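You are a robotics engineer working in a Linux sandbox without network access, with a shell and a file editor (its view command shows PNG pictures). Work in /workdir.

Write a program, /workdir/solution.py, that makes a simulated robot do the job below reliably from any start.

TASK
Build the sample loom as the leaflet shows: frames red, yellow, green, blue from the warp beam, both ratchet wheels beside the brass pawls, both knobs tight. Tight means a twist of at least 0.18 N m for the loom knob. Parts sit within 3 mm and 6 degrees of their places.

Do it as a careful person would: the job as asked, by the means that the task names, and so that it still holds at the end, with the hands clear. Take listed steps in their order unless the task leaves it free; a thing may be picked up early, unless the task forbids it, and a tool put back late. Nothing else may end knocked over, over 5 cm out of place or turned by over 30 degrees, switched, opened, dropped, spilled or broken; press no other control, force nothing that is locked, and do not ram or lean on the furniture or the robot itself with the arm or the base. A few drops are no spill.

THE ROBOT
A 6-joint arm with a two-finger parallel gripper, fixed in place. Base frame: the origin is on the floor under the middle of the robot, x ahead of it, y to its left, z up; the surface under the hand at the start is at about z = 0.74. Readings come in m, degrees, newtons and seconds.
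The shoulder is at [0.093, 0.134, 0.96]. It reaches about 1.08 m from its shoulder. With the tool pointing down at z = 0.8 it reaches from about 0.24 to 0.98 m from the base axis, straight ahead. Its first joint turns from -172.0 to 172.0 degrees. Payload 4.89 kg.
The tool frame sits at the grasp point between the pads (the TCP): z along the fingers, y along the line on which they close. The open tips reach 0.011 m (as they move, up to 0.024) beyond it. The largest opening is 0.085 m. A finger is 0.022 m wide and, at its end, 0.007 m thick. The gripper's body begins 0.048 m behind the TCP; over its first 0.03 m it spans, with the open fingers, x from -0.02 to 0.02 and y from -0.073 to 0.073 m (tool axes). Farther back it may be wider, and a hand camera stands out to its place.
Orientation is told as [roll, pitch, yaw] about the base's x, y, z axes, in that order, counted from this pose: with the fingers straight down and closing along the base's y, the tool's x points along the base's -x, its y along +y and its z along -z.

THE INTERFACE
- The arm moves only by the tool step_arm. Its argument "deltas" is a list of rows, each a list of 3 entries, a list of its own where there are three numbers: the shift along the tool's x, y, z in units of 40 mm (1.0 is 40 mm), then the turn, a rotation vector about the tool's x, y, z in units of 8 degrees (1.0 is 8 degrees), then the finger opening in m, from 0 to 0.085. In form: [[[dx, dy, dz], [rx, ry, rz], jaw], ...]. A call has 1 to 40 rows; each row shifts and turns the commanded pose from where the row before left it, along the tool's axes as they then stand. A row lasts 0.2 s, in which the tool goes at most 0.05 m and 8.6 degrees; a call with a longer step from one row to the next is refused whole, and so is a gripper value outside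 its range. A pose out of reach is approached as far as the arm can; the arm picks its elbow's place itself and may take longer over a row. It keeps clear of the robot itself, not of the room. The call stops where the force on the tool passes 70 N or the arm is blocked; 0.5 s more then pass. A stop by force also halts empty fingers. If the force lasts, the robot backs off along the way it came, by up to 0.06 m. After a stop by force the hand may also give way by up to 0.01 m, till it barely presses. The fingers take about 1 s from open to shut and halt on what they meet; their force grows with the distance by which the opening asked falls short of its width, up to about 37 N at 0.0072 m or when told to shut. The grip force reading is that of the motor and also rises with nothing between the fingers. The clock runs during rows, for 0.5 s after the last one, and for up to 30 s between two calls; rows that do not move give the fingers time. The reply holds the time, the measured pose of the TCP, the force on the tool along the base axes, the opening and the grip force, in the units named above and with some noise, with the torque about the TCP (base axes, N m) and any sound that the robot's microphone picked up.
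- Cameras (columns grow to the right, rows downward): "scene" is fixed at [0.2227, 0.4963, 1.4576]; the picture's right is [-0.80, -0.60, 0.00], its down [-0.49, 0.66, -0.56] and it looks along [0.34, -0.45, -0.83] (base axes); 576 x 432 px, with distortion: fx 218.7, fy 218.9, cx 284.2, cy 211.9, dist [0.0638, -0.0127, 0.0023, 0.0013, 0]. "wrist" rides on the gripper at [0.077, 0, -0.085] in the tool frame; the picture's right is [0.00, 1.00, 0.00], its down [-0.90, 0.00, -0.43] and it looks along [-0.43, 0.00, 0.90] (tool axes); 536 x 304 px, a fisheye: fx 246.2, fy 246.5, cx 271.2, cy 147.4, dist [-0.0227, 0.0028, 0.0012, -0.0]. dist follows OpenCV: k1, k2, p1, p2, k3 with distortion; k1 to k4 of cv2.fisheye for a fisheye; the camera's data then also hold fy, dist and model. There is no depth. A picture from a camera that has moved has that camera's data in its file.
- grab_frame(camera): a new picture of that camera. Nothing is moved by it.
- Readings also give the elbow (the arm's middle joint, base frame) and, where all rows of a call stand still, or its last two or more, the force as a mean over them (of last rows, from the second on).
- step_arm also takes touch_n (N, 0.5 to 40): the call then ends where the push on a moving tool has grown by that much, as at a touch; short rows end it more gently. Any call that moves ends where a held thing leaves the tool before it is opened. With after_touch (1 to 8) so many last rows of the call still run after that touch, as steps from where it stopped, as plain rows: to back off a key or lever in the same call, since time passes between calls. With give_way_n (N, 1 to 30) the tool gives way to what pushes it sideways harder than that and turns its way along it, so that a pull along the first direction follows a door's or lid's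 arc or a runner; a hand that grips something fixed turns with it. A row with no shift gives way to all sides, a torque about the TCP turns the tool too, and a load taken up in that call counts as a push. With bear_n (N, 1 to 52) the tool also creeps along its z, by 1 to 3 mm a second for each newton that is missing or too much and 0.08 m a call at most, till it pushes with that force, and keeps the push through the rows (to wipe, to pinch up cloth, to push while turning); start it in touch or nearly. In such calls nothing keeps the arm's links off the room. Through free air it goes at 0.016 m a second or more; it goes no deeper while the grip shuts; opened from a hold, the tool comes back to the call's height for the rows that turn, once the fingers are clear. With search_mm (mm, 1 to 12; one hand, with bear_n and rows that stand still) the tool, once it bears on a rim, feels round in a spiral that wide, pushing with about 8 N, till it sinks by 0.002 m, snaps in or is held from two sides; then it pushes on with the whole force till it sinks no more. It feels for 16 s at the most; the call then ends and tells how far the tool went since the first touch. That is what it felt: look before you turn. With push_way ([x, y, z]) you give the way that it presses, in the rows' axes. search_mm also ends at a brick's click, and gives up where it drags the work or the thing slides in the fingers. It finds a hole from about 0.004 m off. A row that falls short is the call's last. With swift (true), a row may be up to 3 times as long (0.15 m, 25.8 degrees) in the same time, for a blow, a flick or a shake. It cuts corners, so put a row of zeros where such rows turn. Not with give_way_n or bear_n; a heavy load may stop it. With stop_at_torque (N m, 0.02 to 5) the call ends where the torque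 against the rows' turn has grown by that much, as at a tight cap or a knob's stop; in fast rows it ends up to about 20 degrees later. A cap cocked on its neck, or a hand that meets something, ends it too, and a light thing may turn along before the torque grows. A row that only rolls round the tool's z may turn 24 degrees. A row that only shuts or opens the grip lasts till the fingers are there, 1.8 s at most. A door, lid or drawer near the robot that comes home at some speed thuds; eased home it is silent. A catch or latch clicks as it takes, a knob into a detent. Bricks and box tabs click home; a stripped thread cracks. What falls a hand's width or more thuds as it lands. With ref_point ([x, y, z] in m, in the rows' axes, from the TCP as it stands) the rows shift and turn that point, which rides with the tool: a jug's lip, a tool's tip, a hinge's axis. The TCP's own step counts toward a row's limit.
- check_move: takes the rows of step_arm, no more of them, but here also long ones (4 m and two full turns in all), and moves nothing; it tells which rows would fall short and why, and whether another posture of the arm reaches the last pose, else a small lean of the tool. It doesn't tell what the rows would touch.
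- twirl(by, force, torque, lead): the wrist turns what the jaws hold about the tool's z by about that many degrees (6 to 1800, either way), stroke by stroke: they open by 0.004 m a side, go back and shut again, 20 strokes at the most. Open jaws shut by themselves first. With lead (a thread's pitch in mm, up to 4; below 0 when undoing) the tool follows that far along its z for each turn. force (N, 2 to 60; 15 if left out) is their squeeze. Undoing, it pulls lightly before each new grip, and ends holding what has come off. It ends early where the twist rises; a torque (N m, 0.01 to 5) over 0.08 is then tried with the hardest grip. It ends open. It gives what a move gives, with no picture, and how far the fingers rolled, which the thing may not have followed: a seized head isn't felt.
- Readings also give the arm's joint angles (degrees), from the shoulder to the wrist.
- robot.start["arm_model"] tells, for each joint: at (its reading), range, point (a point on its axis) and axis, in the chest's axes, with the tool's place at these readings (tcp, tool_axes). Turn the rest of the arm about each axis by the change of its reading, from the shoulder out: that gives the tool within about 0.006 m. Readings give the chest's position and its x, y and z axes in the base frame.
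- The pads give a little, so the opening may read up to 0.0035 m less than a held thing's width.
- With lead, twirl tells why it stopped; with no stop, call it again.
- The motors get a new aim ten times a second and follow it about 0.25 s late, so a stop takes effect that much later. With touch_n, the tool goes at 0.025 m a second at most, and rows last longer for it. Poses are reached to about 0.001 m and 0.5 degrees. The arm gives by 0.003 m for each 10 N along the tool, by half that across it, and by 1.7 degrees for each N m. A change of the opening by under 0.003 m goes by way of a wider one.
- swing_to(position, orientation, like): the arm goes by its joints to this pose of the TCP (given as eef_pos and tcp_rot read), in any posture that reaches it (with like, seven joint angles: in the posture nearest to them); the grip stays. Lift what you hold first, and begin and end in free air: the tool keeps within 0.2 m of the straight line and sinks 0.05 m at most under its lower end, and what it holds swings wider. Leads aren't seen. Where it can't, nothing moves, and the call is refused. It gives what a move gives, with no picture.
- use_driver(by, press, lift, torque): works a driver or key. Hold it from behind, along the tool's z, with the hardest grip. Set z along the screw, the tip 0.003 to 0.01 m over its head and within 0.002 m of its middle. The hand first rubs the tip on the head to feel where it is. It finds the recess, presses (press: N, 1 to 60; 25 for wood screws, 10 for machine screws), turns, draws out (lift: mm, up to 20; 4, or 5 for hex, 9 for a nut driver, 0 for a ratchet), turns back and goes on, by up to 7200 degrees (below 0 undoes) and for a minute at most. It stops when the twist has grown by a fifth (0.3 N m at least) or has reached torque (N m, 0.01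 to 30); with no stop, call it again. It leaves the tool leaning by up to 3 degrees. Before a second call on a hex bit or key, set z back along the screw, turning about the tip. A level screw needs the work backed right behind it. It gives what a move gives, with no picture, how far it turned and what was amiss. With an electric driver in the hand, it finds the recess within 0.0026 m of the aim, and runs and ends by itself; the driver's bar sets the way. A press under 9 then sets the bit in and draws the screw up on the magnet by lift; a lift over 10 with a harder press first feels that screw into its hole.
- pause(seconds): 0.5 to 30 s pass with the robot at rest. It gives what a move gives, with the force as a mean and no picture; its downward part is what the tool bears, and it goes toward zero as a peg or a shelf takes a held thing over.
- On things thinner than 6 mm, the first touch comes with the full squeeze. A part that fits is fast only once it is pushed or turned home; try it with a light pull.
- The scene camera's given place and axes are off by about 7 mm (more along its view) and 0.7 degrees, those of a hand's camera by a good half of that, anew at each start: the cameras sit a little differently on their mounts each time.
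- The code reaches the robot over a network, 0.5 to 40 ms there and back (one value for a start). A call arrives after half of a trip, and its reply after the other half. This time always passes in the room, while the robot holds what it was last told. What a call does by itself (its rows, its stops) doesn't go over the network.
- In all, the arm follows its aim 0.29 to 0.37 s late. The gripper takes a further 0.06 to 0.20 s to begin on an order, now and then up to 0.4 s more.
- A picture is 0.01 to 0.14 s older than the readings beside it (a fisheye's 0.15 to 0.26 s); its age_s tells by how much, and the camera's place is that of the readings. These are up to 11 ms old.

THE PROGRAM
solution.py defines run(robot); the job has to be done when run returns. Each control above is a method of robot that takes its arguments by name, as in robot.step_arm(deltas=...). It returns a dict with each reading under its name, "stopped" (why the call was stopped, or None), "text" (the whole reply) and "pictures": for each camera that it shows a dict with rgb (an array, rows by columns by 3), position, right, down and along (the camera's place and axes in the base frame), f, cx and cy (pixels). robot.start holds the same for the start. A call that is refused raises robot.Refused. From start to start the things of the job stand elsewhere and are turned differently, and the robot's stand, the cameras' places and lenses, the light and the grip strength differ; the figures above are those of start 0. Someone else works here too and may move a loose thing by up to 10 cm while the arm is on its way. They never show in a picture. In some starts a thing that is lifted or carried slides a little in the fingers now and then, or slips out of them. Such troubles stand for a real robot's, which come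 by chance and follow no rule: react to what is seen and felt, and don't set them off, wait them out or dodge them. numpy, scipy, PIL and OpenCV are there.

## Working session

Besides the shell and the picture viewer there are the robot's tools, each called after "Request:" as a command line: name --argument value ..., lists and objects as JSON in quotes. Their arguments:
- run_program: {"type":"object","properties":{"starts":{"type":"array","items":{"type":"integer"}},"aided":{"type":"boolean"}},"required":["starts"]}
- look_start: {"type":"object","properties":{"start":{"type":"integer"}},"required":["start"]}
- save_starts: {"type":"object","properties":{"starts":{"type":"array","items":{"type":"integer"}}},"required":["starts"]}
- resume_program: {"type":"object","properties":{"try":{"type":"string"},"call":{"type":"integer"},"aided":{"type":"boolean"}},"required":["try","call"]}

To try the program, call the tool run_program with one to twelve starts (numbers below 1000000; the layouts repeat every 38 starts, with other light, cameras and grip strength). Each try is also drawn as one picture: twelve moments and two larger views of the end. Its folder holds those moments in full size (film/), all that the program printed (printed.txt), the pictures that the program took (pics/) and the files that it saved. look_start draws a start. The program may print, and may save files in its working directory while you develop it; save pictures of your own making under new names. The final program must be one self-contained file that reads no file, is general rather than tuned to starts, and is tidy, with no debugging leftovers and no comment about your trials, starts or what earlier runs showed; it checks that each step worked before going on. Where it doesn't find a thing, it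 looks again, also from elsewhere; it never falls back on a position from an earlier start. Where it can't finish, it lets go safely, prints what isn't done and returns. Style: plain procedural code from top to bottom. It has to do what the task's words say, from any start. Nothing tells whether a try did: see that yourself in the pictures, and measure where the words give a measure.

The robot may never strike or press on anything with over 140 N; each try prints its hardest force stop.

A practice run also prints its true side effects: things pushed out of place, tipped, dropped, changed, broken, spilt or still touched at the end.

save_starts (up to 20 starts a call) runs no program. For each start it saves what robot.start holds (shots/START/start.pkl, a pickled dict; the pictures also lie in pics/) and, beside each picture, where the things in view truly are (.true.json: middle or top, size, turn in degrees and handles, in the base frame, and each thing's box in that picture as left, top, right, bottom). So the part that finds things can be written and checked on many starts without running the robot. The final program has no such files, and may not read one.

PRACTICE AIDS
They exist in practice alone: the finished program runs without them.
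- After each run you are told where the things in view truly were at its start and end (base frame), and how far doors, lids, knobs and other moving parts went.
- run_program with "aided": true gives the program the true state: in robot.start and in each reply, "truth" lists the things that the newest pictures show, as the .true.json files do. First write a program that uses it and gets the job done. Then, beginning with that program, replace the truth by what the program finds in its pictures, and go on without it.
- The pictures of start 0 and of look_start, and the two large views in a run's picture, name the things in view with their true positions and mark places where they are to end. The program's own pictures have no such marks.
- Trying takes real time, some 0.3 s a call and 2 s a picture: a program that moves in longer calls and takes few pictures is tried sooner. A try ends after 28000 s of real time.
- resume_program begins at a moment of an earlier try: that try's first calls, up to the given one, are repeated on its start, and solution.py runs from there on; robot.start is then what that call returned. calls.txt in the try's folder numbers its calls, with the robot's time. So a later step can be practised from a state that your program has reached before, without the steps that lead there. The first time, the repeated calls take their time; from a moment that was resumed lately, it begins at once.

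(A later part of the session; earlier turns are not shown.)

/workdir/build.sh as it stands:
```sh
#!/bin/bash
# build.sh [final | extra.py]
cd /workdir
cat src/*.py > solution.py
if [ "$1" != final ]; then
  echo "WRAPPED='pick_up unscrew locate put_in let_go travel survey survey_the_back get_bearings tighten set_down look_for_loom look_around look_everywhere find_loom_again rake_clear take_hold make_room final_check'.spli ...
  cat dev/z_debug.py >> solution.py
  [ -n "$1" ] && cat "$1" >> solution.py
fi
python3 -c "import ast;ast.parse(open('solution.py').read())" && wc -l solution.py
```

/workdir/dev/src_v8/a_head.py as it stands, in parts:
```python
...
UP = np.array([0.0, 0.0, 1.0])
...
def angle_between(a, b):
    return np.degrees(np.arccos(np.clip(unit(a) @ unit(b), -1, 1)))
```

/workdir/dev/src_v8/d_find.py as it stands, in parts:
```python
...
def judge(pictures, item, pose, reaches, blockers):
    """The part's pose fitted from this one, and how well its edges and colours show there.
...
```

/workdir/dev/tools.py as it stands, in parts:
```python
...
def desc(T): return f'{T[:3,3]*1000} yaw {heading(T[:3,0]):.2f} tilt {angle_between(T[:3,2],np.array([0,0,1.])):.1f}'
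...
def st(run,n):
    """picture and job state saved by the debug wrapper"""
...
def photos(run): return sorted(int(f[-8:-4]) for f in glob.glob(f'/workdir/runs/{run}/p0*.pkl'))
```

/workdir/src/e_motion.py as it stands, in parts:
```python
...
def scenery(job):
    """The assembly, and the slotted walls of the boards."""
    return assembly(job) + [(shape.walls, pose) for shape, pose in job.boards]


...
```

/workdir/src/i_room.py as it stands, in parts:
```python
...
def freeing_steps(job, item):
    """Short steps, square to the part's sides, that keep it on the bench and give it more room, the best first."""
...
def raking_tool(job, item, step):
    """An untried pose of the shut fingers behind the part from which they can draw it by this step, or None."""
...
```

```bash
cd /workdir; cat src/f_survey.py src/g_pick.py
```

```text
# ---------------------------------------------------------------- looking round

GOOD_FIT = 0.42
MOUNT_SIGMA = (5, 5, 8, 0.6, 0.6, 0.6)


def looking_down(place, yaw, tilt):
    return shift(*place) @ turn("z", yaw) @ turn("y", tilt) @ DOWN


def look_for_loom(job):
    """Finds the loom from high up, from further places if need be."""
    fits = []
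    for bearing in (-25, -45, -5):
        place = carry(turn("z", bearing), (0.53, 0, 1.12))
        move(job, looking_down(place, bearing, 10), 0.04)
        fits.append(find_loom([photo(job)], place, 1.5))
        if fits[-1][1] > 0.4:
            break
    pose, quality = max(fits, key=lambda result: result[1])
    if quality < 0.25:
        raise Setback("the loom is not to be seen")
    return pose


def calibrate(job):
    """Looks at the loom from four sides, which gives its exact pose and the camera's exact mount."""
    middle = job.loom[:3, 3] * [1, 1, 0] + UP * 0.98
    bearing = heading(middle) - 14
    spins = np.clip((heading(job.loom[:3, 0]) - bearing) % 90 + np.arange(-180, 180, 90), -155, 155)
    pictures = []
    for yaw, tilt in zip(bearing + spins, (0, 14, 0, 14)):
        move(job, looking_down(middle + carry(turn("z", yaw), (0.02, 0, 0)), yaw, tilt), 0.04)
        pictures.append(photo(job))
    results = []
    for flip, depth in product((0, 180), (0, -0.007, 0.007)):
        job.lens.correction = shift(z=depth)
        pose, quality = fit(pictures, LOOM, job.loom @ turn("z", flip), FLAT, (18, 12, 12, 8, 5, 3, 2),
                            mount_sigma=MOUNT_SIGMA)
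        results.append((quality, pose, job.lens.correction))
    quality, job.loom, job.lens.correction = max(results, key=lambda result: result[0])
    if quality < 0.35:
        raise Setback("the loom does not show clearly")
    return pictures


def survey(job):
    """Pictures of the bench from above."""
    pictures = []
    for distance, aside in ((0.70, 22), (0.48, 30), (0.48, 0), (0.48, -22), (0.48, -44), (0.70, -32), (0.70, -12)):
        yaw = max(heading(job.loom[:3, 3]) + aside, -79)
        pictures += picture_from(job, [looking_down(carry(turn("z", yaw), (distance, 0, 1.08)), yaw, 5)], 0.02)
    return pictures


def survey_the_back(job):
    """Pictures of the back of the bench, which the fingers hide from above."""
    pictures = []
    for along in (0.38, 0.1, -0.25):
        pictures += picture_from(job, [job.bench @ looking_down((along, depth, 0.34), 90, -22)
                                       for depth in (0.2, 0.12, 0.04, -0.04, -0.12)], 0.02)
    return pictures


def look_at(job, point, spin, distance):
    """A list with a picture of the table around this point, with the hand turned by about this spin."""
    spot = shift(*point[:2], TABLE_Z) @ turn("z", heading(point))
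    return picture_from(job, [spot @ turn("yx", (-back, aside)) @ turn("z", spin * share) @ shift(-0.03, 0, distance) @ DOWN
                              for back in (0, 12, 25, 40) for aside in (0, 20, -20) for share in (1, 0.6)], 0.01)


def overlaps(pose, other):
    """Whether a part at this pose would be the other part over again."""
    parallel = other.kind == "knob" or abs(pose[:3, 0] @ other.pose[:3, 0]) > 0.95
    return parallel and (np.abs(carry(inverse(other.pose), pose[:3, 3])) < other.half + 0.003).all()


def is_taken(job, item, pose):
    """Whether the loom or another part is known to be at this pose."""
    points = carry(pose, item.shape.points)
    sunk = np.any([distance_to(shape, carry(inverse(other), points)) < -0.003 for shape, other in assembly(job)], axis=0)
    return sunk.mean() > 0.15 or any(overlaps(pose, other) for other in job.parts
                                     if other is not item and other.pose is not None)


def backdrop(job):
    """What may hide a loose part, or be mistaken for one."""
    return [(LOOM_BULK, job.loom)] + assembly(job)[1:] + [(LEAFLET, job.leaflet)] * (job.leaflet is not None)


def sort_out(job, pictures, but=None):
    """Finds the loose parts and their boards; where two parts claim one spot, the better fit has it.

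    The spot where a part was last seen counts as a weak fit. Returns all the claims, the best first.
    """
    found, claims = {}, []
    for item in job.parts:
        if not (item.done or item is but):
            if id(item.shape) not in found:
                found[id(item.shape)] = find_part(pictures, item, job.bench, backdrop(job))
            claims += [(quality, item, pose) for pose, quality in found[id(item.shape)] if quality > 0.12]
            claims += [(0.3, item, item.pose)] * (item.pose is not None)
            item.pose = None
    claims.sort(key=lambda claim: -claim[0])
    for _, item, pose in claims:
        if item.pose is None and not is_taken(job, item, pose):
            item.pose = pose
    job.boards = find_boards(pictures, job.bench, backdrop(job) + lying_about(job))
    return claims


def get_bearings(job):
    """Finds the loom, the bench, the leaflet and the loose parts."""
    job.lens.correction, job.lens.margin = np.eye(4), 19
    job.loom = look_for_loom(job)
    close = calibrate(job)
    job.lens.margin = 7
    pictures = survey(job)
    job.loom, _ = fit(close + pictures, LOOM, job.loom, FLAT, (3, 2, 2), mount_sigma=MOUNT_SIGMA)
    job.bench = find_bench(pictures, job.loom[:3, 3])
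    pictures += survey_the_back(job)
    job.leaflet = find_leaflet(pictures, job.bench, [(LOOM_BULK, job.loom)])
    job.bare = map_bare_table(pictures, job.bench)
    sort_out(job, pictures)


# ---------------------------------------------------------------- choosing a grasp

STEEPEST_LEAN = 62
OFFSETS = {"roller": (10, 0, 20, -15, 36, -36, 50, -50), "frame": (0, 8, -8, 16, -18, 28, -28, 40, 50),
           "bar": (8, 0, 20, -15, 36, -36, 55, -55, 72), "knob": (0,)}


def square_in_hand(item, grip):
    """The pads centre the part between them and turn its sides flat against them."""
    grip = spun(item, grip, np.array([0, np.copysign(1, -grip[0, 0]), 0]))
    across = grip[:3, np.abs(grip[1, :3]).argmax()]
    square = twist(np.r_[0, 0, 0, np.cross(across, [0, np.sign(across[1]), 0])]) @ grip
    square[:3, 3] = grip[:3, 3] * [1, 0, 1]
    return square


def ways_into_place(job, item):
    """The poses at which the part is in its place, each with a spin of its own."""
    place = job.loom @ item.place
    if item.kind == "roller":
        return [place @ turn("x", roll) for roll in (0, 10, -10)]
    return [place @ turn("z", spin) for spin in range(0, 360, 30 if item.kind == "knob" else 180)]


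def room_in_place(job, item, grip):
    """For each way into its place, the room that the arm has when it holds the part like this."""
    tools = [way @ inverse(grip) for way in ways_into_place(job, item)]
    if item.kind == "knob" and (angle_between(grip[:3, 2], -UP) > 4 or grip[2, 3] > 0.024):
        return np.full(len(tools), -1.0)
    return np.minimum(*[clearance(job, [raised(tool, height) for tool in tools], 2 * item.half[1], but=item)
                        for height in (0, item.drop + 0.03)])


def strain(job, points):
    """How far these points are from the distance at which the arm works best."""
    return np.abs(np.linalg.norm((points - job.shoulder)[..., :2], axis=-1) - 0.52)


def bare_spots(job):
    """Places with bare table around them, within easy reach and with room for the arm above them."""
    points, bare = job.bare
    merit = np.minimum(bare, 0.09) - 0.15 * strain(job, points)
    spots = []
    for _ in range(16):
        spots.append(points[np.unravel_index(merit.argmax(), merit.shape)])
        merit[np.linalg.norm(points - spots[-1], axis=2) < 0.07] = -1
    room = clearance(job, [looking_down(spot + 0.2 * UP, heading(spot), 0) for spot in spots], OPEN)
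    return np.array(spots)[room > min(0.03, room.max() - MM)]


def resting_tools(job, item, grip, width, most_turns):
    """Tool poses that set the part down on bare table, at most so many turns from upright, the best first."""
    load, options = carry(grip, item.shape.points[::7]), []
    for turns, rest in item.rests:
        tool = raised(rest, -carry(rest, item.shape.points)[:, 2].min()) @ inverse(grip)
        if turns > most_turns or angle_between(tool[:3, 2], -UP) > STEEPEST_LEAN:
            continue
        tools = np.array([shift(*spot) @ turn("z", yaw) @ tool for spot in bare_spots(job) for yaw in range(0, 360, 30)])
        centres, radii = hand_and_load(tools, width + 0.02, load)
        cells = (centres - job.bare[0][0, 0]) @ job.bench[:3, :2] / MAP_CELL
        low = centres[..., 2] - radii < TABLE_Z + 0.04
        room = np.where(low, sample(job.bare[1], cells) - radii, 1).min(axis=1)
        room = np.minimum(room, clearance(job, shift(z=0.04) @ tools, width + 0.02, item, load))
        fine = (room > 0.008) & (clearance(job, tools, width + 0.01, item) > 0.5 * MM)
        cost = turns - np.minimum(room, 0.03) + 0.08 * strain(job, tools[:, :3, 3]) + 3e-5 * np.abs(arm_for(job, tools)[1])
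        options += zip(cost[fine], tools[fine])
    options.sort(key=lambda option: option[0])
    return [tool for cost, tool in options if cost < options[0][0] + 0.5]


def grasp_options(item, turns, half, turning):
    """Ways to hold the part, as (cost, offset along it, flip, pitch, roll, air between it and the pads), the best first."""
    ends = max(half[0] / MM - 11, 0) * (item.kind != "knob")
    offsets = (ends, -ends) if turning else [offset for offset in OFFSETS[item.kind] if abs(offset) <= ends]
    flips = range(0, 360, 20) if item.kind == "knob" and turns != 1 else (0, 180)
    rolls = (0, 10, -10, 18, -18, 24, -24, 30, -30, 36, -36) if item.kind == "roller" else (0,)
    pitches = (32, 40, 48, 56) if turning else (0, 8, 16, 24, 32, 40, 48)
    return sorted({(abs(offset - offsets[0]) * 0.5 * (not turning) + pitch + 0.7 * abs(roll) + 20 - air,
                    offset * MM, flip, side * pitch, roll, air * MM)
                   for offset in offsets for flip in flips for roll in rolls for air in (20, 12, 7)
                   for pitch in pitches for side in (1, -1)})


def best_grasp(job, item, stance, progress, like=None):
    """The best grasp of the part in this stance, or None.

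    With progress, it takes an upright part straight into its place and brings any other a turn nearer to upright.
    Without, it serves to lay the part somewhere else.
    """
    turns, frame, rest = stance
    direct = progress and turns == 0
    half = half_sizes(item, rest)
    width = 2 * half[1]
    best = np.inf, None
    for cost, offset, flip, pitch, roll, air in grasp_options(item, turns, half, progress and turns > 0):
        if cost >= best[0]:
            break
        lean = turn("x", roll) @ turn("y", pitch)
        sink = 0.011 * abs(np.sin(pitch * DEG))
        if item.kind == "roller":
            touch = shift(x=-offset) @ lean @ shift(z=-0.01 * (1 - abs(roll) / 50) + sink / 2)
        else:
            depth = -0.004 if item.kind == "knob" else half[2] - 0.0205
            touch = shift(-offset, 0, max(depth, 0.0025 - half[2] + sink)) @ lean
        tool = frame @ turn("z", flip) @ touch @ DOWN @ shift(z=-tip_reach(width))
        _, last, _ = arm_for(job, np.array([tool, job.tool if like is None else like]))
        cost += abs(last[0] - last[1]) / (60 if like is None else 10) + 60 * abs(tool[2, 1]) * (item.kind == "knob")
        cost += 25 * sum(np.abs(tool - other).max(axis=0) @ [3, 0, 3, 100] < 1 for other in job.tried)
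        opening = min(width + air, OPEN)
        way = [tool @ shift(z=-back) for back in (0, 0.01, 0.02, 0.04, 0.07)] + [raised(tool, 0.03)]
        if cost >= best[0] or min(clearance(job, way, opening).min(), clearance(job, [tool], width, item)[0]) < 0.5 * MM:
            continue
        beside = [tool @ shift(x, y, -0.004) for x, y in ((0.004, 0), (-0.004, 0), (0, 0.004), (0, -0.004))]
        cost += max(0, 2 * MM - clearance(job, beside, opening, item).min()) / MM * 4
        grip = square_in_hand(item, inverse(tool) @ item.pose)
        if cost < best[0] and (room_in_place(job, item, grip).max() > 0 if direct
                               else resting_tools(job, item, grip, width, turns - progress)):
            best = cost, SimpleNamespace(tool=tool, opening=opening, width=width, direct=direct)
    return best[1]


def plan_grasp(job, item, like=None):
    for progress, stance in product((True, False), sorted(stances(item, item.pose), key=lambda stance: stance[0])):
        grasp = best_grasp(job, item, stance, progress, like)
        if grasp:
            return grasp
    return None


# ---------------------------------------------------------------- picking up

def look_closely(job, item, grasp):
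    """Two pictures of the part: one from aside, one from over the grasp."""
    middle = item.pose[:3, 3]
    aims = [grasp.tool] if grasp else [looking_down(middle + 0.05 * UP, heading(middle) + yaw, tilt)
                                       for tilt in (0, -15, 15, -30, 30) for yaw in (0, 90, -90)]
    pictures = []
    for views in ([shift(-0.02, side * aside, -back) for back in (0.13, 0.09, 0.17) for aside in (0.07, 0.04)
                   for side in (1, -1)], [shift(z=-back) for back in (0.07, 0.09, 0.05, 0.12)]):
        pictures += picture_from(job, [aim @ view for aim in aims for view in views], 0.004)
    return pictures


def best_way_up(pictures, item, pose, reaches, blockers):
    """The best fit, with its quality, among this pose and those that look much the same from afar."""
    poses = [pose]
    if item.kind == "knob":
        poses += [shift(*pose[:3, 3]) @ turn("z", yaw) @ turn("y", tilt)
                  for tilt in (0, 45, 90, 180) for yaw in range(0, 360, 45 if tilt % 180 else 360)]
    elif item.kind == "roller":
        poses += [pose @ turn("z", 180)]
    elif item.kind == "bar":
        level = heading(np.cross(UP, pose[:3, 0]) @ pose[:3, 1:3])
        poses += [pose @ turn("x", level + roll) for roll in (0, 90)]
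    return max((judge(pictures, item, start, reaches, blockers) for start in poses), key=lambda result: result[1])


def best_slide(job, item, pictures, pose, quality):
    """A long part's sides fit even where it has slid lengthwise, so a middling fit is tried all along its length."""
    if item.kind == "knob" or not 0.2 < quality < 0.8:
        return pose, quality
    fits = [judge(pictures, item, pose @ shift(x), (12, 8, 5, 3, 2), scenery(job)) for x in np.linspace(-0.09, 0.09, 14)]
    best = max(fits, key=lambda result: result[1])
    return best if best[1] > quality + 0.1 else (pose, quality)


def tumbled_fits(job, item, pictures, middle):
    """The poses near this point at which the pictures may show the part, each with its quality, the best first."""
    place = job.loom @ item.place
    poses = tumbled_poses(pictures, item, middle, assembly(job), False)
    if np.linalg.norm((middle - job.loom[:3, 3])[:2]) < 0.28:
        poses += tumbled_poses(pictures, item, middle, assembly(job), True) + [place, raised(place, item.drop)]
    fits = [best_way_up(pictures, item, pose, (8, 5, 3, 2), scenery(job)) for pose in poses]
    return sorted([result for result in fits if not is_taken(job, item, result[0])], key=lambda result: -result[1])


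def last_seen(job, item):
    return [] if item.pose is None else [item.pose]


def look_around(job, item):
    """The poses that the part may have near the place to which it has strayed."""
    if item.strayed_to is None:
        return []
    pictures = [picture for spin in (-90, 0, 90) for picture in look_at(job, item.strayed_to, spin, 0.26)]
    fits = tumbled_fits(job, item, pictures, item.strayed_to) if len(pictures) > 1 else []
    return [pose for pose, quality in fits if quality > max(0.15, fits[0][1] / 2)][:3]


def look_everywhere(job, item):
    """The poses that the part may have anywhere on the bench, which is seen from another side at each search."""
    spots = [(along, depth, 0) for depth, way in ((0.1, 1), (0.36, -1)) for along in way * np.linspace(-0.5, 0.5, 5)]
    spin = (0, 90, -90)[job.searches % 3]
    claims = sort_out(job, [picture for spot in carry(job.bench, spots) for picture in look_at(job, spot, spin, 0.3)])
    return [pose for _, owner, pose in claims if owner is item and not is_taken(job, item, pose)][:4]


def check_boards(job, pictures, point):
    """Measures anew where the boards near this point lie."""
    for index, (shape, pose) in enumerate(job.boards):
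        if np.linalg.norm(pose[:2, 3] - point[:2]) < 0.22:
            pose, quality = fit(pictures, shape, pose, FLAT, (12, 8, 5, 3, 2), assembly(job) + lying_about(job))
            if quality > GOOD_FIT:
                job.boards[index] = shape, pose


def exact_pose(job, item, grasp):
    """The part's pose from close by, or None if it is not where it is taken to be."""
    pictures = look_closely(job, item, grasp)
    if not pictures:
        return None
    check_boards(job, pictures, item.pose[:3, 3])
    fits = [best_slide(job, item, pictures, *best_way_up(pictures, item, item.pose, (16, 10, 6, 3, 2), scenery(job)))]
    if item.strayed_to is not None and len(pictures) > 1 and fits[0][1] < 0.62:
        fits += [(pose, quality - 0.05) for pose, quality in tumbled_fits(job, item, pictures, item.pose[:3, 3])
                 if np.linalg.norm(pose[:3, 3] - item.pose[:3, 3]) < 0.05]
    pose, quality = max(fits, key=lambda result: result[1])
    return pose if min(quality, judge(pictures[-1:], item, pose, (2,), scenery(job))[1]) > GOOD_FIT else None


def locate(job, item):
    """Finds the part, wherever it has got to, and returns a grasp for it, or None if there is no room for one.

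    A part that has strayed may have pushed others, so the bench is then surveyed anew.
    """
    if job.jaw < OPEN:
        if clearance(job, [job.tool], OPEN, leeway=1)[0] < 0.01:
            move(job, raised(job.aim, 0.04))
        set_jaw(job, OPEN)
    for search in (last_seen, look_around, look_everywhere):
        for guess in search(job, item):
            item.pose = guess
            grasp = plan_grasp(job, item)
            item.pose = exact_pose(job, item, grasp)
            if item.pose is None:
                item.strayed_to, job.bumps = guess[:3, 3], []
                continue
            for twin in job.parts:
                if twin is not item and twin.shape is item.shape and twin.pose is not None and overlaps(item.pose, twin):
                    twin.pose, twin.strayed_to = None, item.strayed_to
            if search is look_around:
                sort_out(job, survey(job) + survey_the_back(job), but=item)
            return plan_grasp(job, item, grasp and grasp.tool)
    job.searches += 1
    raise Setback("it is not to be found")


def back_off(job, trouble):
    move(job, job.tool @ shift(z=-0.05))
    raise Setback(trouble)


def reach_in(job, tool):
    """Feels the fingers' way down to this pose, and notes where they meet something."""
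    if not feel_towards(job, tool, 0.003, 3.5):
        if (tool[:3, 3] - job.tool[:3, 3]) @ tool[:3, 2] > 0.005:
            job.bumps += [(BUMP, job.tool @ shift(0, side * (job.jaw / 2 + 0.0035), tip_reach(job.jaw)) @ DOWN)
                          for side in (1, -1)]
            back_off(job, "a finger met something")
        move(job, job.tool @ shift(z=-0.002))


def take_hold(job, item, grasp):
    tool, way = grasp.tool, grasp.tool[:3, 2]
    job.jaw = grasp.opening
    job.tried.append(tool)
    if np.linalg.norm(np.cross(job.tool[:3, 3] - tool[:3, 3], way)) > 0.02 or angle_between(job.tool[:3, 0], tool[:3, 0]) > 10:
        travel(job, tool @ shift(z=-0.06))
    settle(job, tool @ shift(z=-0.032), (0, 0, 0.02), 1.2 * MM)
    pictures = [photo(job)]
    pose, quality = best_slide(job, item, pictures, *judge(pictures, item, item.pose, (5, 3, 2), scenery(job)))
    if quality < 0.3 or np.linalg.norm(np.cross(pose[:3, 3] - item.pose[:3, 3], way)) > 0.004:
        back_off(job, "it is no longer where it was")
    reach_in(job, tool)
    set_jaw(job, 0)
    job.grip, job.width = square_in_hand(item, inverse(job.tool) @ item.pose), grasp.width
    if abs(job.gap + 0.0015 - grasp.width) > 0.0035 or check_grip(job, item, photo(job)) < 0.25:
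        set_jaw(job, grasp.opening)
        back_off(job, "the fingers did not shut on it as planned")
    job.held = item


def pick_up(job, item, grasp):
    take_hold(job, item, grasp)
    if item.kind == "knob" and is_home(job, item):
        unscrew(job)
    if not feel_towards(job, raised(job.aim, 0.03), 0.006, 10):
        let_go(job, item)
        raise Setback("it does not come free")


def check_grip(job, item, picture):
    """Measures anew how the part sits in the fingers, where it may have slid or tipped, and tells how well it shows.

    A frame held by a bar shows edge-on, so there only its outline is trusted, and only close to where it was.
    """
    edge_on, pads = job.width < 0.01, shift(z=tip_reach(job.gap) - 0.008)
    slips = [(0, 0)] if edge_on else product((0, 0.005, 0.01), (0,) if item.kind == "knob" else (0, -6, 6, -12, 12))
    fits = []
    for slide, tip in slips:
        grip = pads @ shift(z=slide) @ turn("y", tip) @ inverse(pads) @ job.grip
        fits.append(fit([picture], item.shape, picture.tool @ grip, (0.1 if edge_on else 1.2, 0.5, 4, 0.4, 3, 0.4),
                        (12, 8, 5, 3, 2), assembly(job), pivot=inverse(grip) @ pads, creases=not edge_on))
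        if fits[0][1] > 0.6:
            break
    best = max(fits, key=lambda result: result[1])
    pose, quality = best if best[1] > fits[0][1] + 0.18 else fits[0]
    if quality > 0.3:
        job.grip = inverse(picture.tool) @ pose
    return quality


def grip_is_sure(job, item, picture):
    """Measures the grip anew and tells whether the picture leaves no doubt about it.

    Of a frame that is held edge-on, it is the end towards the camera that gives away a tilt.
    """
    before = job.grip
    quality = check_grip(job, item, picture)
    if job.width > 0.01:
        return quality > 0.3
    edges = visible_edges(picture, item.shape, picture.tool @ job.grip, creases=False)
    end = (np.abs(edges.tangents[:, 1]) > 0.9) & (carry(job.grip, edges.points)[:, 0] > 0)
    if end.any() and np.median(match_edges(picture, edges, picture.tool @ job.grip, 2).score[end]) < 0.15:
        return False
    return quality > 0.62 and angle_between(before[:3, 2], job.grip[:3, 2]) < 3.5
```

```bash
cd /workdir; cat src/h_place.py; cat dev/z_debug.py dev/tools.py dev/t_room.py dev/brief.sh
```

```text
# ---------------------------------------------------------------- putting down

KNOB_TWIST, KNOB_PITCH = 0.26, 1.0
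SEAT_FIT = {"roller": 0.3, "frame": 0.56, "bar": 0.45, "knob": 0.35}
SEAT_TOLERANCE = np.array([3.5 * MM, 3 * MM, 6 * MM, 5 * DEG, 5 * DEG, 5 * DEG])
NUDGES = np.array([(0, 0), (0, 0), (0, 0.8), (0, -0.8), (0.8, 0), (-0.8, 0), (0, 1.6), (0, -1.6)])


def let_go(job, item):
    set_jaw(job, job.width + (0.0045 if job.width < 0.01 else 0.01))
    job.held, item.pose = None, job.tool @ job.grip
    back = job.aim @ shift(z=-0.03)
    follow(job, line(job, job.aim, back, 0.006) + line(job, back, raised(back, 0.04), 0.02))


def best_resting_tool(job, item):
    """The tool pose for setting the held part down, if possible so that it can be taken well from there."""
    tools = resting_tools(job, item, job.grip, job.width, 2)
    if not tools:
        raise Setback("there is no room to set it down")
    for tool in tools[:40:3]:
        item.pose = tool @ job.grip
        if best_grasp(job, item, stances(item, item.pose)[0], True):
            return tool
    return tools[0]


def set_down(job, item):
    """Puts the held part on bare table, as near to upright as the grip allows."""
    tool = best_resting_tool(job, item)
    travel(job, raised(tool, 0.05))
    place = tool @ job.grip
    check_grip(job, item, photo(job))
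    tool = place @ inverse(job.grip)
    move(job, raised(tool, 0.02), 0.01)
    feel_towards(job, raised(tool, -0.004), 0.0015, 3.5)
    let_go(job, item)


def check_loom(job, picture):
    """Measures anew where the loom stands and tells whether the picture shows it there."""
    blockers = assembly(job)[1:] + ([(job.held.shape, picture.tool @ job.grip)] if job.held else [])
    pose, quality = fit([picture], LOOM, job.loom, (3, 3, 0.02, 0.01, 0.01, 1), (6, 3, 2), blockers)
    if quality > 0.4:
        job.loom = pose
    return quality


def find_loom_again(job):
    """Looks for a loom that has been moved."""
    pictures = []
    for spin in (0, 60):
        travel(job, looking_down(job.loom[:3, 3] * [1, 1, 0] + 1.04 * UP, heading(job.loom[:3, 3]) + spin, 0))
        pictures.append(photo(job))
    held = [(job.held.shape, picture.tool @ job.grip) for picture in pictures if job.held]
    pose, quality = find_loom(pictures, job.loom[:3, 3], 0.7, held)
    if quality < 0.25:
        raise Setback("the loom is not to be seen")
    job.loom = pose @ turn("z", 0 if pose[:3, 0] @ job.loom[:3, 0] > 0 else 180)


def best_way_in(job, item):
    """The index of the way into place that leaves the arm room and turns the wrist least."""
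    room = room_in_place(job, item, job.grip)
    if room.max() < -0.002:
        raise Setback("it cannot go in as it is held")
    last = arm_for(job, np.array([way @ inverse(job.grip) for way in ways_into_place(job, item)] + [job.tool]))[1]
    spin = np.abs(last[:-1] - last[-1] * (item.kind != "knob")) * (item.kind != "roller")
    return int(np.argmax(np.minimum(room, 0.002) - spin * 1e-6))


def put_in(job, item):
    """Lowers the held part into its place."""
    over_loom = max(item.drop + 0.03, LOOM.high[2] + 0.02 + item.half[2] - item.place[2, 3])
    for _ in range(2):
        choice = best_way_in(job, item)
        travel(job, raised(ways_into_place(job, item)[choice] @ inverse(job.grip), over_loom))
        if check_loom(job, photo(job)) > 0.3:
            break
        find_loom_again(job)
    upright = job.grip[:3, 2]
    for nudge in NUDGES:
        move(job, raised(ways_into_place(job, item)[choice] @ inverse(job.grip), item.drop + 0.014), 0.01)
        picture = photo(job)
        if not grip_is_sure(job, item, picture) and job.doubts < 2:
            job.doubts += 1
            break
        check_loom(job, picture)
        if room_in_place(job, item, job.grip)[choice] < -0.002 or angle_between(upright, job.grip[:3, 2]) > 20:
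            break
        goal = shift(*job.loom[:3, :2] @ nudge * MM) @ ways_into_place(job, item)[choice] @ inverse(job.grip)
        settle(job, raised(goal, item.drop + 0.005), carry(job.grip, (0, 0, -item.half[2])), 0.5 * MM)
        goal = shift(*(job.aim[:3, 3] - goal[:3, 3]) * [1, 1, 0]) @ goal
        if feel_towards(job, raised(goal, item.drop - 0.005), 0.0006 if item.kind == "knob" else 0.0012, 3.5):
            if item.drop < 0.02 or move(job, raised(goal, 0.008), 0.004, touch_n=9):
                feel_towards(job, raised(goal, -0.008), 0.0012, 5)
        if job.tool[2, 3] - goal[2, 3] < (0.008 if item.kind == "knob" else 0.006):
            return
    move(job, raised(job.aim, item.drop + 0.03), 0.01)
    raise Setback("it does not go in as it is held")


def twirl(job, degrees, torque=KNOB_TWIST):
    """Turns the knob and tells whether the twist rose to this torque."""
    take_reading(job, job.robot.twirl(by=degrees, force=15, torque=torque, lead=KNOB_PITCH * np.sign(degrees)))
    job.aim, job.jaw = job.tool, job.gap
    return "twist" in (job.reading["stopped"] or "")


def tighten(job, item):
    """Screws the knob down, and tells whether the twist rises at the thread's end and then holds."""
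    start, job.held = carry(job.tool, job.grip[:3, 3]), None
    height, thread = job.tool[2, 3], start[2] - (job.loom @ item.place)[2, 3]
    for turns in (2, 4, 6, 8):
        if twirl(job, 720) and twirl(job, 60):
            return turns > 4
        if job.gap < job.width:
            break
        place = shift(*start[:2], height - np.clip(thread, 0, turns * KNOB_PITCH * MM))
        feel_towards(job, place @ turn("z", lean_and_yaw(job.tool)[1]) @ DOWN, 0.004, 5)
    return False


def unscrew(job):
    """Undoes the knob in the fingers till it comes off its thread, and holds it."""
    for _ in range(3):
        twirl(job, -900, 2 * KNOB_TWIST)
        if job.gap < job.width + 0.004:
            break
    set_jaw(job, 0)


def seated(job, item):
    """Whether a new picture shows the part in its place."""
    picture = photo(job)
    check_loom(job, picture)
    place = job.loom @ item.place
    pose, quality = fit([picture], item.shape, place, (3, 3, 3, 1, 3, 1), (8, 5, 3, 2), assembly(job))
    return quality > SEAT_FIT[item.kind] and (np.abs(untwist(inverse(place) @ pose)) < SEAT_TOLERANCE).all()


def is_home(job, item):
    """Whether the part was last seen in its place; a knob may be anywhere on its stud."""
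    error = inverse(job.loom @ item.place) @ item.pose
    offset = error[:3, 3] - UP * np.clip(error[2, 3], 0, item.drop * (item.kind == "knob"))
    cosine = {"roller": error[0, 0], "knob": error[2, 2]}.get(item.kind, np.abs(np.diag(error)).min())
    return np.linalg.norm(offset) < 2.3 * MM and cosine > np.cos(5 * DEG)




# ---- development wrappers (never part of the final file)
import pickle, time, copy, functools, traceback
np.set_printoptions(precision=2, suppress=True, linewidth=200)
_D = SimpleNamespace(n=0, pics=0, log=None, job=None, truth=None, t0=time.time(), depth=0, drop=None)
def _log(*a):
    if _D.log is None: _D.log = open('log.txt', 'w')
    print(' ' * _D.depth + ' '.join(str(x) for x in a), file=_D.log, flush=True)
def _desc(T): return f'{T[:3,3]*1000} yaw {heading(T[:3,0]):.2f} tilt {angle_between(T[:3,2],UP):.1f}'
def _six(T): return untwist(T) / np.array([MM] * 3 + [DEG] * 3)
class _Robot:
    def __init__(s, r): s.r = r; s.start = r.start; s.Refused = r.Refused
    def __getattr__(s, name):
        f = getattr(s.r, name)
        def g(**k):
            if name == 'step_arm' and _D.drop is not None and _D.job.held and (_D.drop < len(k['deltas'])):
                rows = [[r[0], r[1], r[2] if i < _D.drop else min(_D.job.width + 0.008, .085)] for i, r in enumerate((k['deltas'] + [[[0,0,0],[0,0,0],0]] * 3)[:_D.drop + 3])][:40]
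                _D.drop = None; f(deltas=rows); q = f(deltas=[[[0, 0, 0], [0, 0, 0], 0.0]]); q['stopped'] = 'FORCED DROP'
            else:
                if name == 'step_arm' and _D.drop is not None and _D.job.held: _D.drop -= len(k['deltas'])
                q = f(**k)
            _D.n += 1
            if 'truth' in q: _D.truth = q['truth']
            if name == 'grab_frame': _D.raw = q['pictures']
            elif 'eef_pos' in q:
                o = {a: b for a, b in k.items() if a != 'deltas'}
                _log(f"#{_D.n} {name} rows {len(k.get('deltas', []))} {o} t {q.get('time')} p {np.array(q['eef_pos'])*1000} r {q['tcp_rot']} F {q['contact_force']} T {q['wrist_torque']} gap {q['finger_gap']*1000:.1f} {q['grasp_force']}", q['stopped'] or '',
                     *[l for l in q['text'].split('\n') if 'sound' in l.lower() or 'heard' in l.lower() or name not in ('step_arm', 'pause') and not l.startswith(('time', 'eef', 'tcp', 'contact', 'wrist', 'finger_', 'grasp', 'elbow', 'chest', 'truth'))])
            return q
        return g
def _state(job):
    return dict(boards=[(int(s is BOARDS[1]), p) for s, p in job.boards], loom=job.loom, bench=job.bench, leaflet=job.leaflet, lens=copy.deepcopy(job.lens), held=job.held and job.held.name, grip=job.grip, tool=job.tool, gap=job.gap, jaw=job.jaw,
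                parts={p.name: (p.pose, p.done) for p in job.parts}, call=_D.n, width=job.width, shoulder=job.shoulder)
def _wrap(name, after=None, quiet=False):
    f = globals()[name]
    def g(*a, **k):
        it = [x.name for x in a if hasattr(x, 'kind')]
        if not quiet: _log('>', name, *it); _D.depth += 1
        t = time.process_time()
        try: r = f(*a, **k)
        except Setback as e:
            _log('!! Setback', name, e); raise
        finally:
            if not quiet: _D.depth -= 1
        if after: after(r, *a, **k)
        if time.process_time() - t > 3 and not quiet: _log('<', name, f'cpu {time.process_time()-t:.0f}s')
        return r
    globals()[name] = g
def _photo(r, job):
    _D.pics += 1; r.n = _D.n
    pickle.dump(dict(_state(job), raw=_D.raw['wrist'], truth=_D.truth), open(f'p{_D.n:04d}.pkl', 'wb'))
    _log(f'#{_D.n} photo', *([(t['centre'], t['yaw'], t['tilt']) for t in _D.truth or [] if 'knob' in t['name'] and t['centre'][2] > 0.85]))
def _tr(name, pose):
    name = 'cross beam' if 'cross' in name else 'loom knob' if 'knob' in name else name
    ts = [t for t in _D.truth or [] if t['name'] == name]
    if not ts: return ''
    t = min(ts, key=lambda t: np.linalg.norm(pose[:3, 3] - t['centre']))
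    return f"truth d {(pose[:3,3]-t['centre'])*1000} dyaw {wrap(heading(pose[:3,0])-t['yaw']-(0 if name=='loom frame' else 90)):.1f} tilt {t['tilt']}"
def _place(job, item):
    name = 'cross beam' if 'cross' in item.name else 'loom knob' if 'knob' in item.name else item.name
    ts = [t for t in _D.truth or [] if t['name'] == name]; lo = [t for t in _D.truth or [] if t['name'] == 'loom frame']
    if not ts or not lo: return ''
    t = min(ts, key=lambda t: np.linalg.norm((job.loom @ item.place)[:3, 3] - t['centre']))
    return f"truth d {((np.array(t['centre']) - lo[0]['centre']) @ job.loom[:3, :3] + [0, -.002 * (item.kind != 'roller'), .068] - item.place[:3, 3]) * 1000} tilt {t['tilt']}"
def _judge(r, pictures, item, pose, reaches, *a):
    if reaches[0] != 8 and (item.kind != 'knob' or reaches[0] != 16 or r[1] > 0.55): _log('judge', len(pictures), f'q {r[1]:.2f}', _desc(r[0]), _tr(item.name, r[0]))
_wrap('photo', _photo, True)
_wrap('judge', _judge, True)
_wrap('calibrate', lambda r, job: _log('calib', _six(job.lens.correction), _desc(job.loom), _tr('loom frame', job.loom @ shift(z=.068))))
_wrap('sort_out', lambda r, job, p, **k: [_log(i.name, None if i.pose is None else _desc(i.pose) + _tr(i.name, i.pose)) for i in job.parts if not i.done])
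_wrap('plan_grasp', lambda r, job, item, *a: _log('grasp', *([_six(inverse(stances(item, item.pose)[0][1]) @ r.tool @ DOWN), f'open {r.opening*1000:.0f} direct {r.direct} turns {stances(item, item.pose)[0][0]}'] if r else [None])))
_wrap('fit', lambda r, *a, **k: setattr(_D, 'fit', r), True)
_wrap('seated', lambda r, job, item: _log(f'seat {r} q {_D.fit[1]:.2f}', _six(inverse(job.loom @ item.place) @ _D.fit[0]), _place(job, item)), True)
_wrap('is_home', lambda r, job, item: r and _log('HOME', _six(inverse(job.loom @ item.place) @ item.pose), _place(job, item)), True)
_wrap('check_grip', lambda r, job, item, p, *a: _log(f'grip q {np.round(r, 2)}', _six(job.grip @ DOWN), _tr(item.name, p.tool @ job.grip)), True)
_wrap('grip_is_sure', lambda r, *a: r or _log('DOUBT'), True)
_wrap('tumbled_fits', lambda r, job, item, *a: [_log(f'tumbled q {q:.2f}', _desc(p), _tr(item.name, p)) for p, q in r[:3]], True)
_wrap('check_loom', lambda r, job, p, *a: _log(f'loom q {np.round(r, 2)}', _desc(job.loom), _tr('loom frame', job.loom @ shift(z=.068))), True)
_wrap('settle', lambda r, job, goal, pt, *a: _log('settled', _six(inverse(goal @ shift(*pt)) @ job.tool @ shift(*pt))), True)
for _n in WRAPPED:
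    if _n in globals(): _wrap(_n)
_run, _new_job = run, new_job
def new_job(robot):
    _D.job = _new_job(robot); return _D.job
def run(robot):
    try: ('truth' in robot.start and globals().get('dev_run') or _run)(_Robot(robot))
    except Exception:
        _log(traceback.format_exc()); print(traceback.format_exc()[-200:])
    _log(f'real {time.time()-_D.t0:.0f}s cpu {time.process_time():.0f}s calls {_D.n} pics {_D.pics}')
    if _D.job: pickle.dump(dict(_state(_D.job), bare=_D.job.bare), open('end.pkl', 'wb'))
import pickle,glob,json,time,sys
from PIL import Image
exec(''.join(open(f).read() for f in sorted(glob.glob('/workdir/src/*.py'))))
np.set_printoptions(precision=2,suppress=True,linewidth=160)
def mk_lens(h=None):
    mount=shift(0.0771,0,-0.0843); mount[:3,:3]=Rotation.from_matrix(np.array([[0,1,0],[-0.9028,0,-0.4301],[-0.4301,0,0.9028]]).T).as_matrix()
    return SimpleNamespace(focal=np.array([246.2,246.5]),centre=np.array([271.2,147.4]),dist=np.array([-0.0227,0.0028,0.0012,0]),mount=mount,correction=np.eye(4) if h is None else twist(h),margin=19 if h is None else 7,greys=[])
def ld(lens,f):
    d=pickle.load(open(f,'rb')); p=prepare(lens,d['pictures']['wrist'],d['finger_gap']); p.truth=d.get('truth'); return p
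def draw(pic,items,z=3,crop=None,reach=3,gamma=0.7,mask=False):
    im=(255*(np.clip(pic.rgb,0,255)/255)**gamma).astype(np.uint8)
    if mask: im[cv2.morphologyEx(pic.free,cv2.MORPH_GRADIENT,np.ones((2,2)))>0]=(255,0,255)
    im=cv2.resize(im,None,fx=z,fy=z,interpolation=cv2.INTER_CUBIC); allp=[]
    for shape,pose in items:
        e=visible_edges(pic,shape,pose)
        if not len(e.points): continue
        m=match_edges(pic,e,pose,reach); px=project(pic,carry(pose,e.points)); allp.append(px)
        for q,o,s in zip(px,m.offset,m.score):
            c=(0,255,0) if abs(o)<0.9 and s>0.15 else (255,0,0) if s>0.15 else (0,120,255)
            cv2.circle(im,tuple(((q+.5)*z-.5).round().astype(int).tolist()),1,c,-1)
    if crop and allp:
        a=np.vstack(allp);c=((a.min(0)+a.max(0))/2*z).astype(int);w,h=crop
        x=int(np.clip(c[0]-w//2,0,im.shape[1]-w));y=int(np.clip(c[1]-h//2,0,im.shape[0]-h));im=im[y:y+h,x:x+w]
    elif crop: im=im[:crop[1],:crop[0]]
    return np.ascontiguousarray(im)
def grid(ims,n,f='/tmp/a.png'):
    ims=list(ims)+[ims[0]*0]*(-len(ims)%n)
    Image.fromarray(np.vstack([np.hstack(ims[i:i+n]) for i in range(0,len(ims),n)])).save(f)
def label(im,t):
    cv2.putText(im,str(t),(4,16),0,0.5,(255,255,0),1); return im
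def desc(T): return f'{T[:3,3]*1000} yaw {heading(T[:3,0]):.2f} tilt {angle_between(T[:3,2],np.array([0,0,1.])):.1f}'
six=lambda T: untwist(T)/np.array([MM]*3+[DEG]*3)
def st(run,n):
    """picture and job state saved by the debug wrapper"""
    d=pickle.load(open(f'/workdir/runs/{run}/p{n:04d}.pkl','rb'))
    job=SimpleNamespace(**{k:d[k] for k in 'loom bench leaflet lens grip tool gap jaw shoulder'.split()},parts=parts_list(),bumps=[],tried=[],held=None,width=d.get('width'),boards=[(BOARDS[i],p) for i,p in d.get('boards',[])],searches=0,doubts=0); job.aim=job.tool
    try: job.bare=pickle.load(open(f'/workdir/runs/{run}/end.pkl','rb')).get('bare')
    except OSError: pass
    for p in job.parts:
        p.pose,p.done=d['parts'][p.name]
        if p.name==d['held']: job.held=p
    pic=prepare(job.lens,d['raw'],d['gap']); pic.truth=d['truth']; job.by={p.name:p for p in job.parts}
    return pic,job
def photos(run): return sorted(int(f[-8:-4]) for f in glob.glob(f'/workdir/runs/{run}/p0*.pkl'))
exec(open('/workdir/dev/t_lost.py').read().split("\nif __name__")[0])
seen=set()
for run,name,kind,ns in lost(sorted(os.path.basename(r) for r in glob.glob(f'/workdir/runs/{sys.argv[1]}'))):
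    if kind!='look_around' or not ns: continue
    if 'FAILED '+name not in open(f'/workdir/runs/{run}/log.txt').read(): continue
    ps=[st(run,k) for k in ns]; job=ps[-1][1]; pics=[p for p,_ in ps]; it=job.by[name]
    t=[t for t in pics[-1].truth if t['name']==name]
    if not t: continue
    t=t[0]; mid=np.mean([p.tool[:3,3] for p in pics],0)
    key=(run,name,tuple(np.round(t['centre'],2)))
    if key in seen or np.linalg.norm((mid-t['centre'])[:2])>0.2: continue
    seen.add(key)
    res=tumbled_fits(job,it,pics,mid)
    if not res: continue
    it.pose,q=res[0]; d=np.linalg.norm(it.pose[:3,3]-t['centre'])*1000; t0=time.time()
    g=plan_grasp(job,it); t1=time.time(); fix=[]
    if not g:
        for o in job.parts:
            if o is not it and not o.done and o.pose is not None and np.linalg.norm(o.pose[:3,3]-it.pose[:3,3])<.15:
                keep=o.pose; o.pose=None
                if plan_grasp(job,it): fix.append(o.name)
                o.pose=keep
    print(run[4:],name[:6],ns[0],t['tilt'],f'q {q:.2f} d {d:.0f}',[s[0] for s in stances(it,it.pose)],g and (g.direct,round(g.opening*1000),round(angle_between(g.tool[:3,2],-UP))),fix,f'{t1-t0:.0f}s',flush=True)
#!/bin/bash
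# brief.sh run from n
awk "/$2/,0" /workdir/runs/$1/log.txt | grep -v '> travel\|> plan_grasp\|^ *< \|photo$\|grasp None\|tumbled\|judge 1\|> survey\|> sort_out\|!! Setback' | grep -v "^ *#[0-9]* step_arm rows [0-9]* {} .*[0-9] $" | grep -v "^ *\(castle\|first\|second\).*truth d" | sed -e 's/step_arm //' -e 's/stopped in row/STOP/' -e 's/: the force on the tool changed[^:]*\(heard.*\)\?/ touch \1/' -e 's/, / /g' -e 's/  */ /g' -e 's/ T \[[^]]*\]//' -e "s/{'touch_n': /{/" -e 's/ t [0-9.]* / /' | cut -c1-${W:-140} | head -${3:-60}
```

```bash
cd /workdir; export OMP_NUM_THREADS=1; grep -n "rake_clear" runs/030_*/log.txt runs/028_*/log.txt | grep '>' | head -30; cat > dev/t_free.py <<'E'
exec(open('/workdir/dev/tools.py').read())
import re,os
for f in sorted(glob.glob('/workdir/runs/030_*/log.txt')+glob.glob('/workdir/runs/028_*/log.txt')):
    run=f.split('/')[-2]; last=None; lastj=None
    for l in open(f):
        m=re.match(r' *#(\d+) photo',l)
        if m: last=int(m.group(1))
        m=re.match(r' *> rake_clear (.*)',l)
        if m:
            name=m.group(1).strip()
            ns=[n for n in photos(run) if n<=last][-2:]
            ps=[st(run,n) for n in ns]; job=ps[-1][1]; it=job.by[name]
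            if it.pose is None: print(run,name,'none'); continue
            p,q=judge([p for p,_ in ps],it,it.pose,(16,10,6,3,2),scenery(job))
            if q>0.4: it.pose=p
            t=time.time(); steps=freeing_steps(job,it); got=None
            for k,s in enumerate(steps):
                tool=raking_tool(job,it,s)
                if tool is not None: got=k,s*1000,round(angle_between(tool[:3,2],-UP)); break
            print(run,name,last,f'q {q:.2f}',desc(it.pose),len(steps),got,f'{time.time()-t:.1f}s',flush=True)
E
timeout 500 python3 dev/t_free.py
```

```text
runs/030_start40/log.txt:622: > rake_clear back cross beam
runs/030_start44/log.txt:563: > rake_clear back cross beam
runs/030_start48/log.txt:563: > rake_clear back cross beam
runs/030_start48/log.txt:645: > rake_clear back cross beam
runs/030_start52/log.txt:552: > rake_clear back cross beam
runs/030_start52/log.txt:634: > rake_clear back cross beam
runs/030_start52/log.txt:667: > rake_clear back cross beam
runs/030_start63/log.txt:559: > rake_clear back cross beam
runs/030_start63/log.txt:644: > rake_clear back cross beam
runs/030_start63/log.txt:727: > rake_clear back cross beam
runs/030_start63/log.txt:760: > rake_clear back cross beam
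runs/030_start63/log.txt:903: > rake_clear back cross beam
runs/030_start63/log.txt:964: > rake_clear back cross beam
runs/030_start88/log.txt:560: > rake_clear back cross beam
runs/030_start88/log.txt:645: > rake_clear back cross beam
runs/030_start99/log.txt:561: > rake_clear back cross beam
runs/030_start99/log.txt:646: > rake_clear back cross beam
runs/028_start25/log.txt:146: > rake_clear back cross beam
runs/028_start25/log.txt:186: > rake_clear back cross beam
runs/028_start25/log.txt:226: > rake_clear back cross beam
runs/028_start25/log.txt:266: > rake_clear back cross beam
runs/028_start25/log.txt:306: > rake_clear back cross beam
runs/028_start25/log.txt:346: > rake_clear back cross beam
runs/028_start25/log.txt:408: > rake_clear back cross beam
runs/028_start25/log.txt:471: > rake_clear back cross beam
runs/028_start25/log.txt:725: > rake_clear back cross beam
runs/028_start39/log.txt:283: > rake_clear back cross beam
runs/028_start50/log.txt:149: > rake_clear back cross beam
runs/028_start50/log.txt:311: > rake_clear back cross beam
runs/028_start50/log.txt:427: > rake_clear back cross beam
028_start25 back cross beam 54 q 0.55 [ 788.96 -135.18  755.17] yaw -127.70 tilt 50.5 3 None 3.5s
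028_start25 back cross beam 58 q 0.64 [ 788.97 -135.49  756.32] yaw -127.79 tilt 34.4 4 None 6.0s
028_start25 back cross beam 62 q 0.67 [ 788.83 -135.9   756.27] yaw -127.77 tilt 34.7 4 None 5.7s
028_start25 back cross beam 66 q 0.65 [ 788.75 -135.63  756.39] yaw -127.58 tilt 33.1 4 None 7.7s
028_start25 back cross beam 70 q 0.66 [ 788.98 -135.73  756.36] yaw -127.62 tilt 33.9 4 None 7.4s
028_start25 back cross beam 74 q 0.66 [ 789.26 -135.26  756.63] yaw -128.10 tilt 34.8 4 (2, array([-30.85, -39.34,   0.  ]), 25) 3.3s
028_start25 back cross beam 92 q 0.85 [ 762.   -170.06  756.29] yaw -123.25 tilt 2.3 4 (1, array([-27.42, -41.81,   0.  ]), 25) 3.8s
028_start25 back cross beam 111 q 0.84 [ 762.78 -168.17  756.24] yaw -123.56 tilt 2.3 4 (1, array([-27.64, -41.66,   0.  ]), 25) 4.1s
028_start25 back cross beam 198 q 0.63 [ 767.84 -137.09  756.21] yaw 49.93 tilt 0.0 3 (1, array([-32.19, -38.26,   0.  ]), 25) 3.7s
028_start39 back cross beam 90 q 0.62 [ 765.05 -184.56  756.52] yaw -134.39 tilt 0.7 2 (0, array([-34.98, -35.73,   0.  ]), 0) 0.6s
028_start50 back cross beam 55 q 0.73 [ 742.54 -145.55  757.35] yaw -135.04 tilt 90.0 3 None 4.1s
028_start50 back cross beam 99 q 0.91 [ 708.04 -176.17  756.79] yaw 52.06 tilt 3.1 3 (1, array([-30.74, -39.43,   0.  ]), 25) 3.8s
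028_start50 back cross beam 130 q 0.77 [ 710.59 -173.97  757.9 ] yaw 51.32 tilt 0.2 3 (1, array([-31.25, -39.03,   0.  ]), 25) 3.9s
030_start40 back cross beam 305 q 0.88 [ 791.71 -105.33  756.01] yaw -140.01 tilt 0.6 2 (1, array([-38.31, -32.13,   0.  ]), 0) 3.5s
030_start44 back cross beam 275 q 0.57 [ 722.5  -129.16  761.78] yaw -138.34 tilt 2.7 4 (2, array([37.35, 33.24,  0.  ]), 0) 5.8s
030_start48 back cross beam 272 q 0.86 [ 756.4  -210.97  756.72] yaw -140.57 tilt 5.7 2 (1, array([38.62, 31.76,  0.  ]), 0) 4.0s
030_start48 back cross beam 308 q 0.86 [ 772.94 -187.8   763.53] yaw -143.84 tilt 1.6 3 (1, array([-40.37, -29.5 ,   0.  ]), 0) 3.1s
030_start52 back cross beam 267 q 0.80 [ 760.47 -112.37  756.98] yaw -131.50 tilt 8.3 4 (1, array([33.13, 37.44,  0.  ]), 0) 3.1s
030_start52 back cross beam 303 q 0.71 [787.   -78.08 759.93] yaw -134.10 tilt 8.8 4 (0, array([-35.91,  34.79,   0.  ]), 0) 1.8s
030_start52 back cross beam 313 q 0.83 [787.15 -77.89 756.66] yaw -133.14 tilt 3.1 3 (0, array([-36.48,  34.19,   0.  ]), 0) 2.6s
030_start63 back cross beam 271 q 0.74 [ 798.83 -139.92  756.34] yaw 52.12 tilt 0.0 4 (1, array([30.7 , 39.47,  0.  ]), 0) 3.1s
030_start63 back cross beam 307 q 0.76 [ 779.26 -160.54  756.33] yaw 54.29 tilt 0.0 3 (1, array([-29.18, -40.6 ,   0.  ]), 0) 3.3s
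030_start63 back cross beam 343 q 0.75 [ 799.43 -131.25  755.88] yaw 50.13 tilt 0.1 3 (1, array([32.06, 38.37,  0.  ]), 0) 3.3s
030_start63 back cross beam 353 q 0.91 [ 798.78 -131.07  755.86] yaw 50.53 tilt 0.7 3 (1, array([31.78, 38.6 ,  0.  ]), 0) 3.4s
030_start63 back cross beam 410 q 0.87 [ 814.68 -107.59  755.5 ] yaw -133.18 tilt 0.9 3 (0, array([-36.46,  34.21,   0.  ]), 0) 2.8s
030_start63 back cross beam 430 q 0.85 [ 814.43 -107.37  755.97] yaw -133.21 tilt 0.7 3 (0, array([-36.44,  34.24,   0.  ]), 0) 2.8s
030_start88 back cross beam 272 q 0.74 [ 750.17 -147.93  756.91] yaw -134.83 tilt 0.0 4 (1, array([35.25, 35.46,  0.  ]), 0) 3.1s
030_start88 back cross beam 308 q 0.84 [ 722.38 -174.43  757.55] yaw -131.80 tilt 14.8 3 (1, array([-33.33, -37.27,   0.  ]), 0) 3.1s
030_start99 back cross beam 273 q 0.65 [ 746.99 -221.61  757.06] yaw -130.88 tilt 0.0 4 (1, array([32.72, 37.8 ,  0.  ]), 0) 3.6s
030_start99 back cross beam 309 q 0.79 [ 719.81 -246.8   756.86] yaw -128.35 tilt 3.9 3 (1, array([-31.03, -39.21,   0.  ]), 0) 3.6s
```

```bash
cd /workdir; ./build.sh final; awk 'length>125{print FILENAME": "FNR": "length}' solution.py; python3 -m pyflakes solution.py 2>&1 | head; python3 - <<'E'
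import re,ast
s=open('/workdir/solution.py').read()
t=ast.parse(s)
names=[n.name for n in t.body if isinstance(n,(ast.FunctionDef,ast.ClassDef))]
for n in t.body:
    if isinstance(n,ast.Assign):
        for x in ast.walk(n.targets[0]):
            if isinstance(x,ast.Name): names.append(x.id)
for n in names:
    if len(re.findall(r'\b'+n+r'\b',s))<2: print('unused',n)
for f in t.body:
    if isinstance(f,ast.FunctionDef):
        used={x.id for x in ast.walk(f) if isinstance(x,ast.Name) and isinstance(x.ctx,ast.Load)}
        stored={x.id for x in ast.walk(f) if isinstance(x,ast.Name) and isinstance(x.ctx,ast.Store)}|{a.arg for a in f.args.args}
        u=stored-used-{'_'}
        if u: print(f.name,u)
E
grep -n "print(" solution.py
```

```text
1770 solution.py
solution.py: 578: 128
solution.py: 589: 130
solution.py: 600: 126
solution.py: 1394: 127
python3.13: No module named pyflakes
unused run
last_seen {'job'}
998:        print(f"Looking from where the arm got to: {setback}")
1701:            print(f"Looking round: {setback}")
1735:            print(f"{item.name}: {setback}")
1764:        print(f"Stopped: {trouble}.")
1768:        print(f"The hand is not clear: {trouble}.")
1770:    print("Not done: " + ", ".join(missing) + "." if missing else "The loom is built.")
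```

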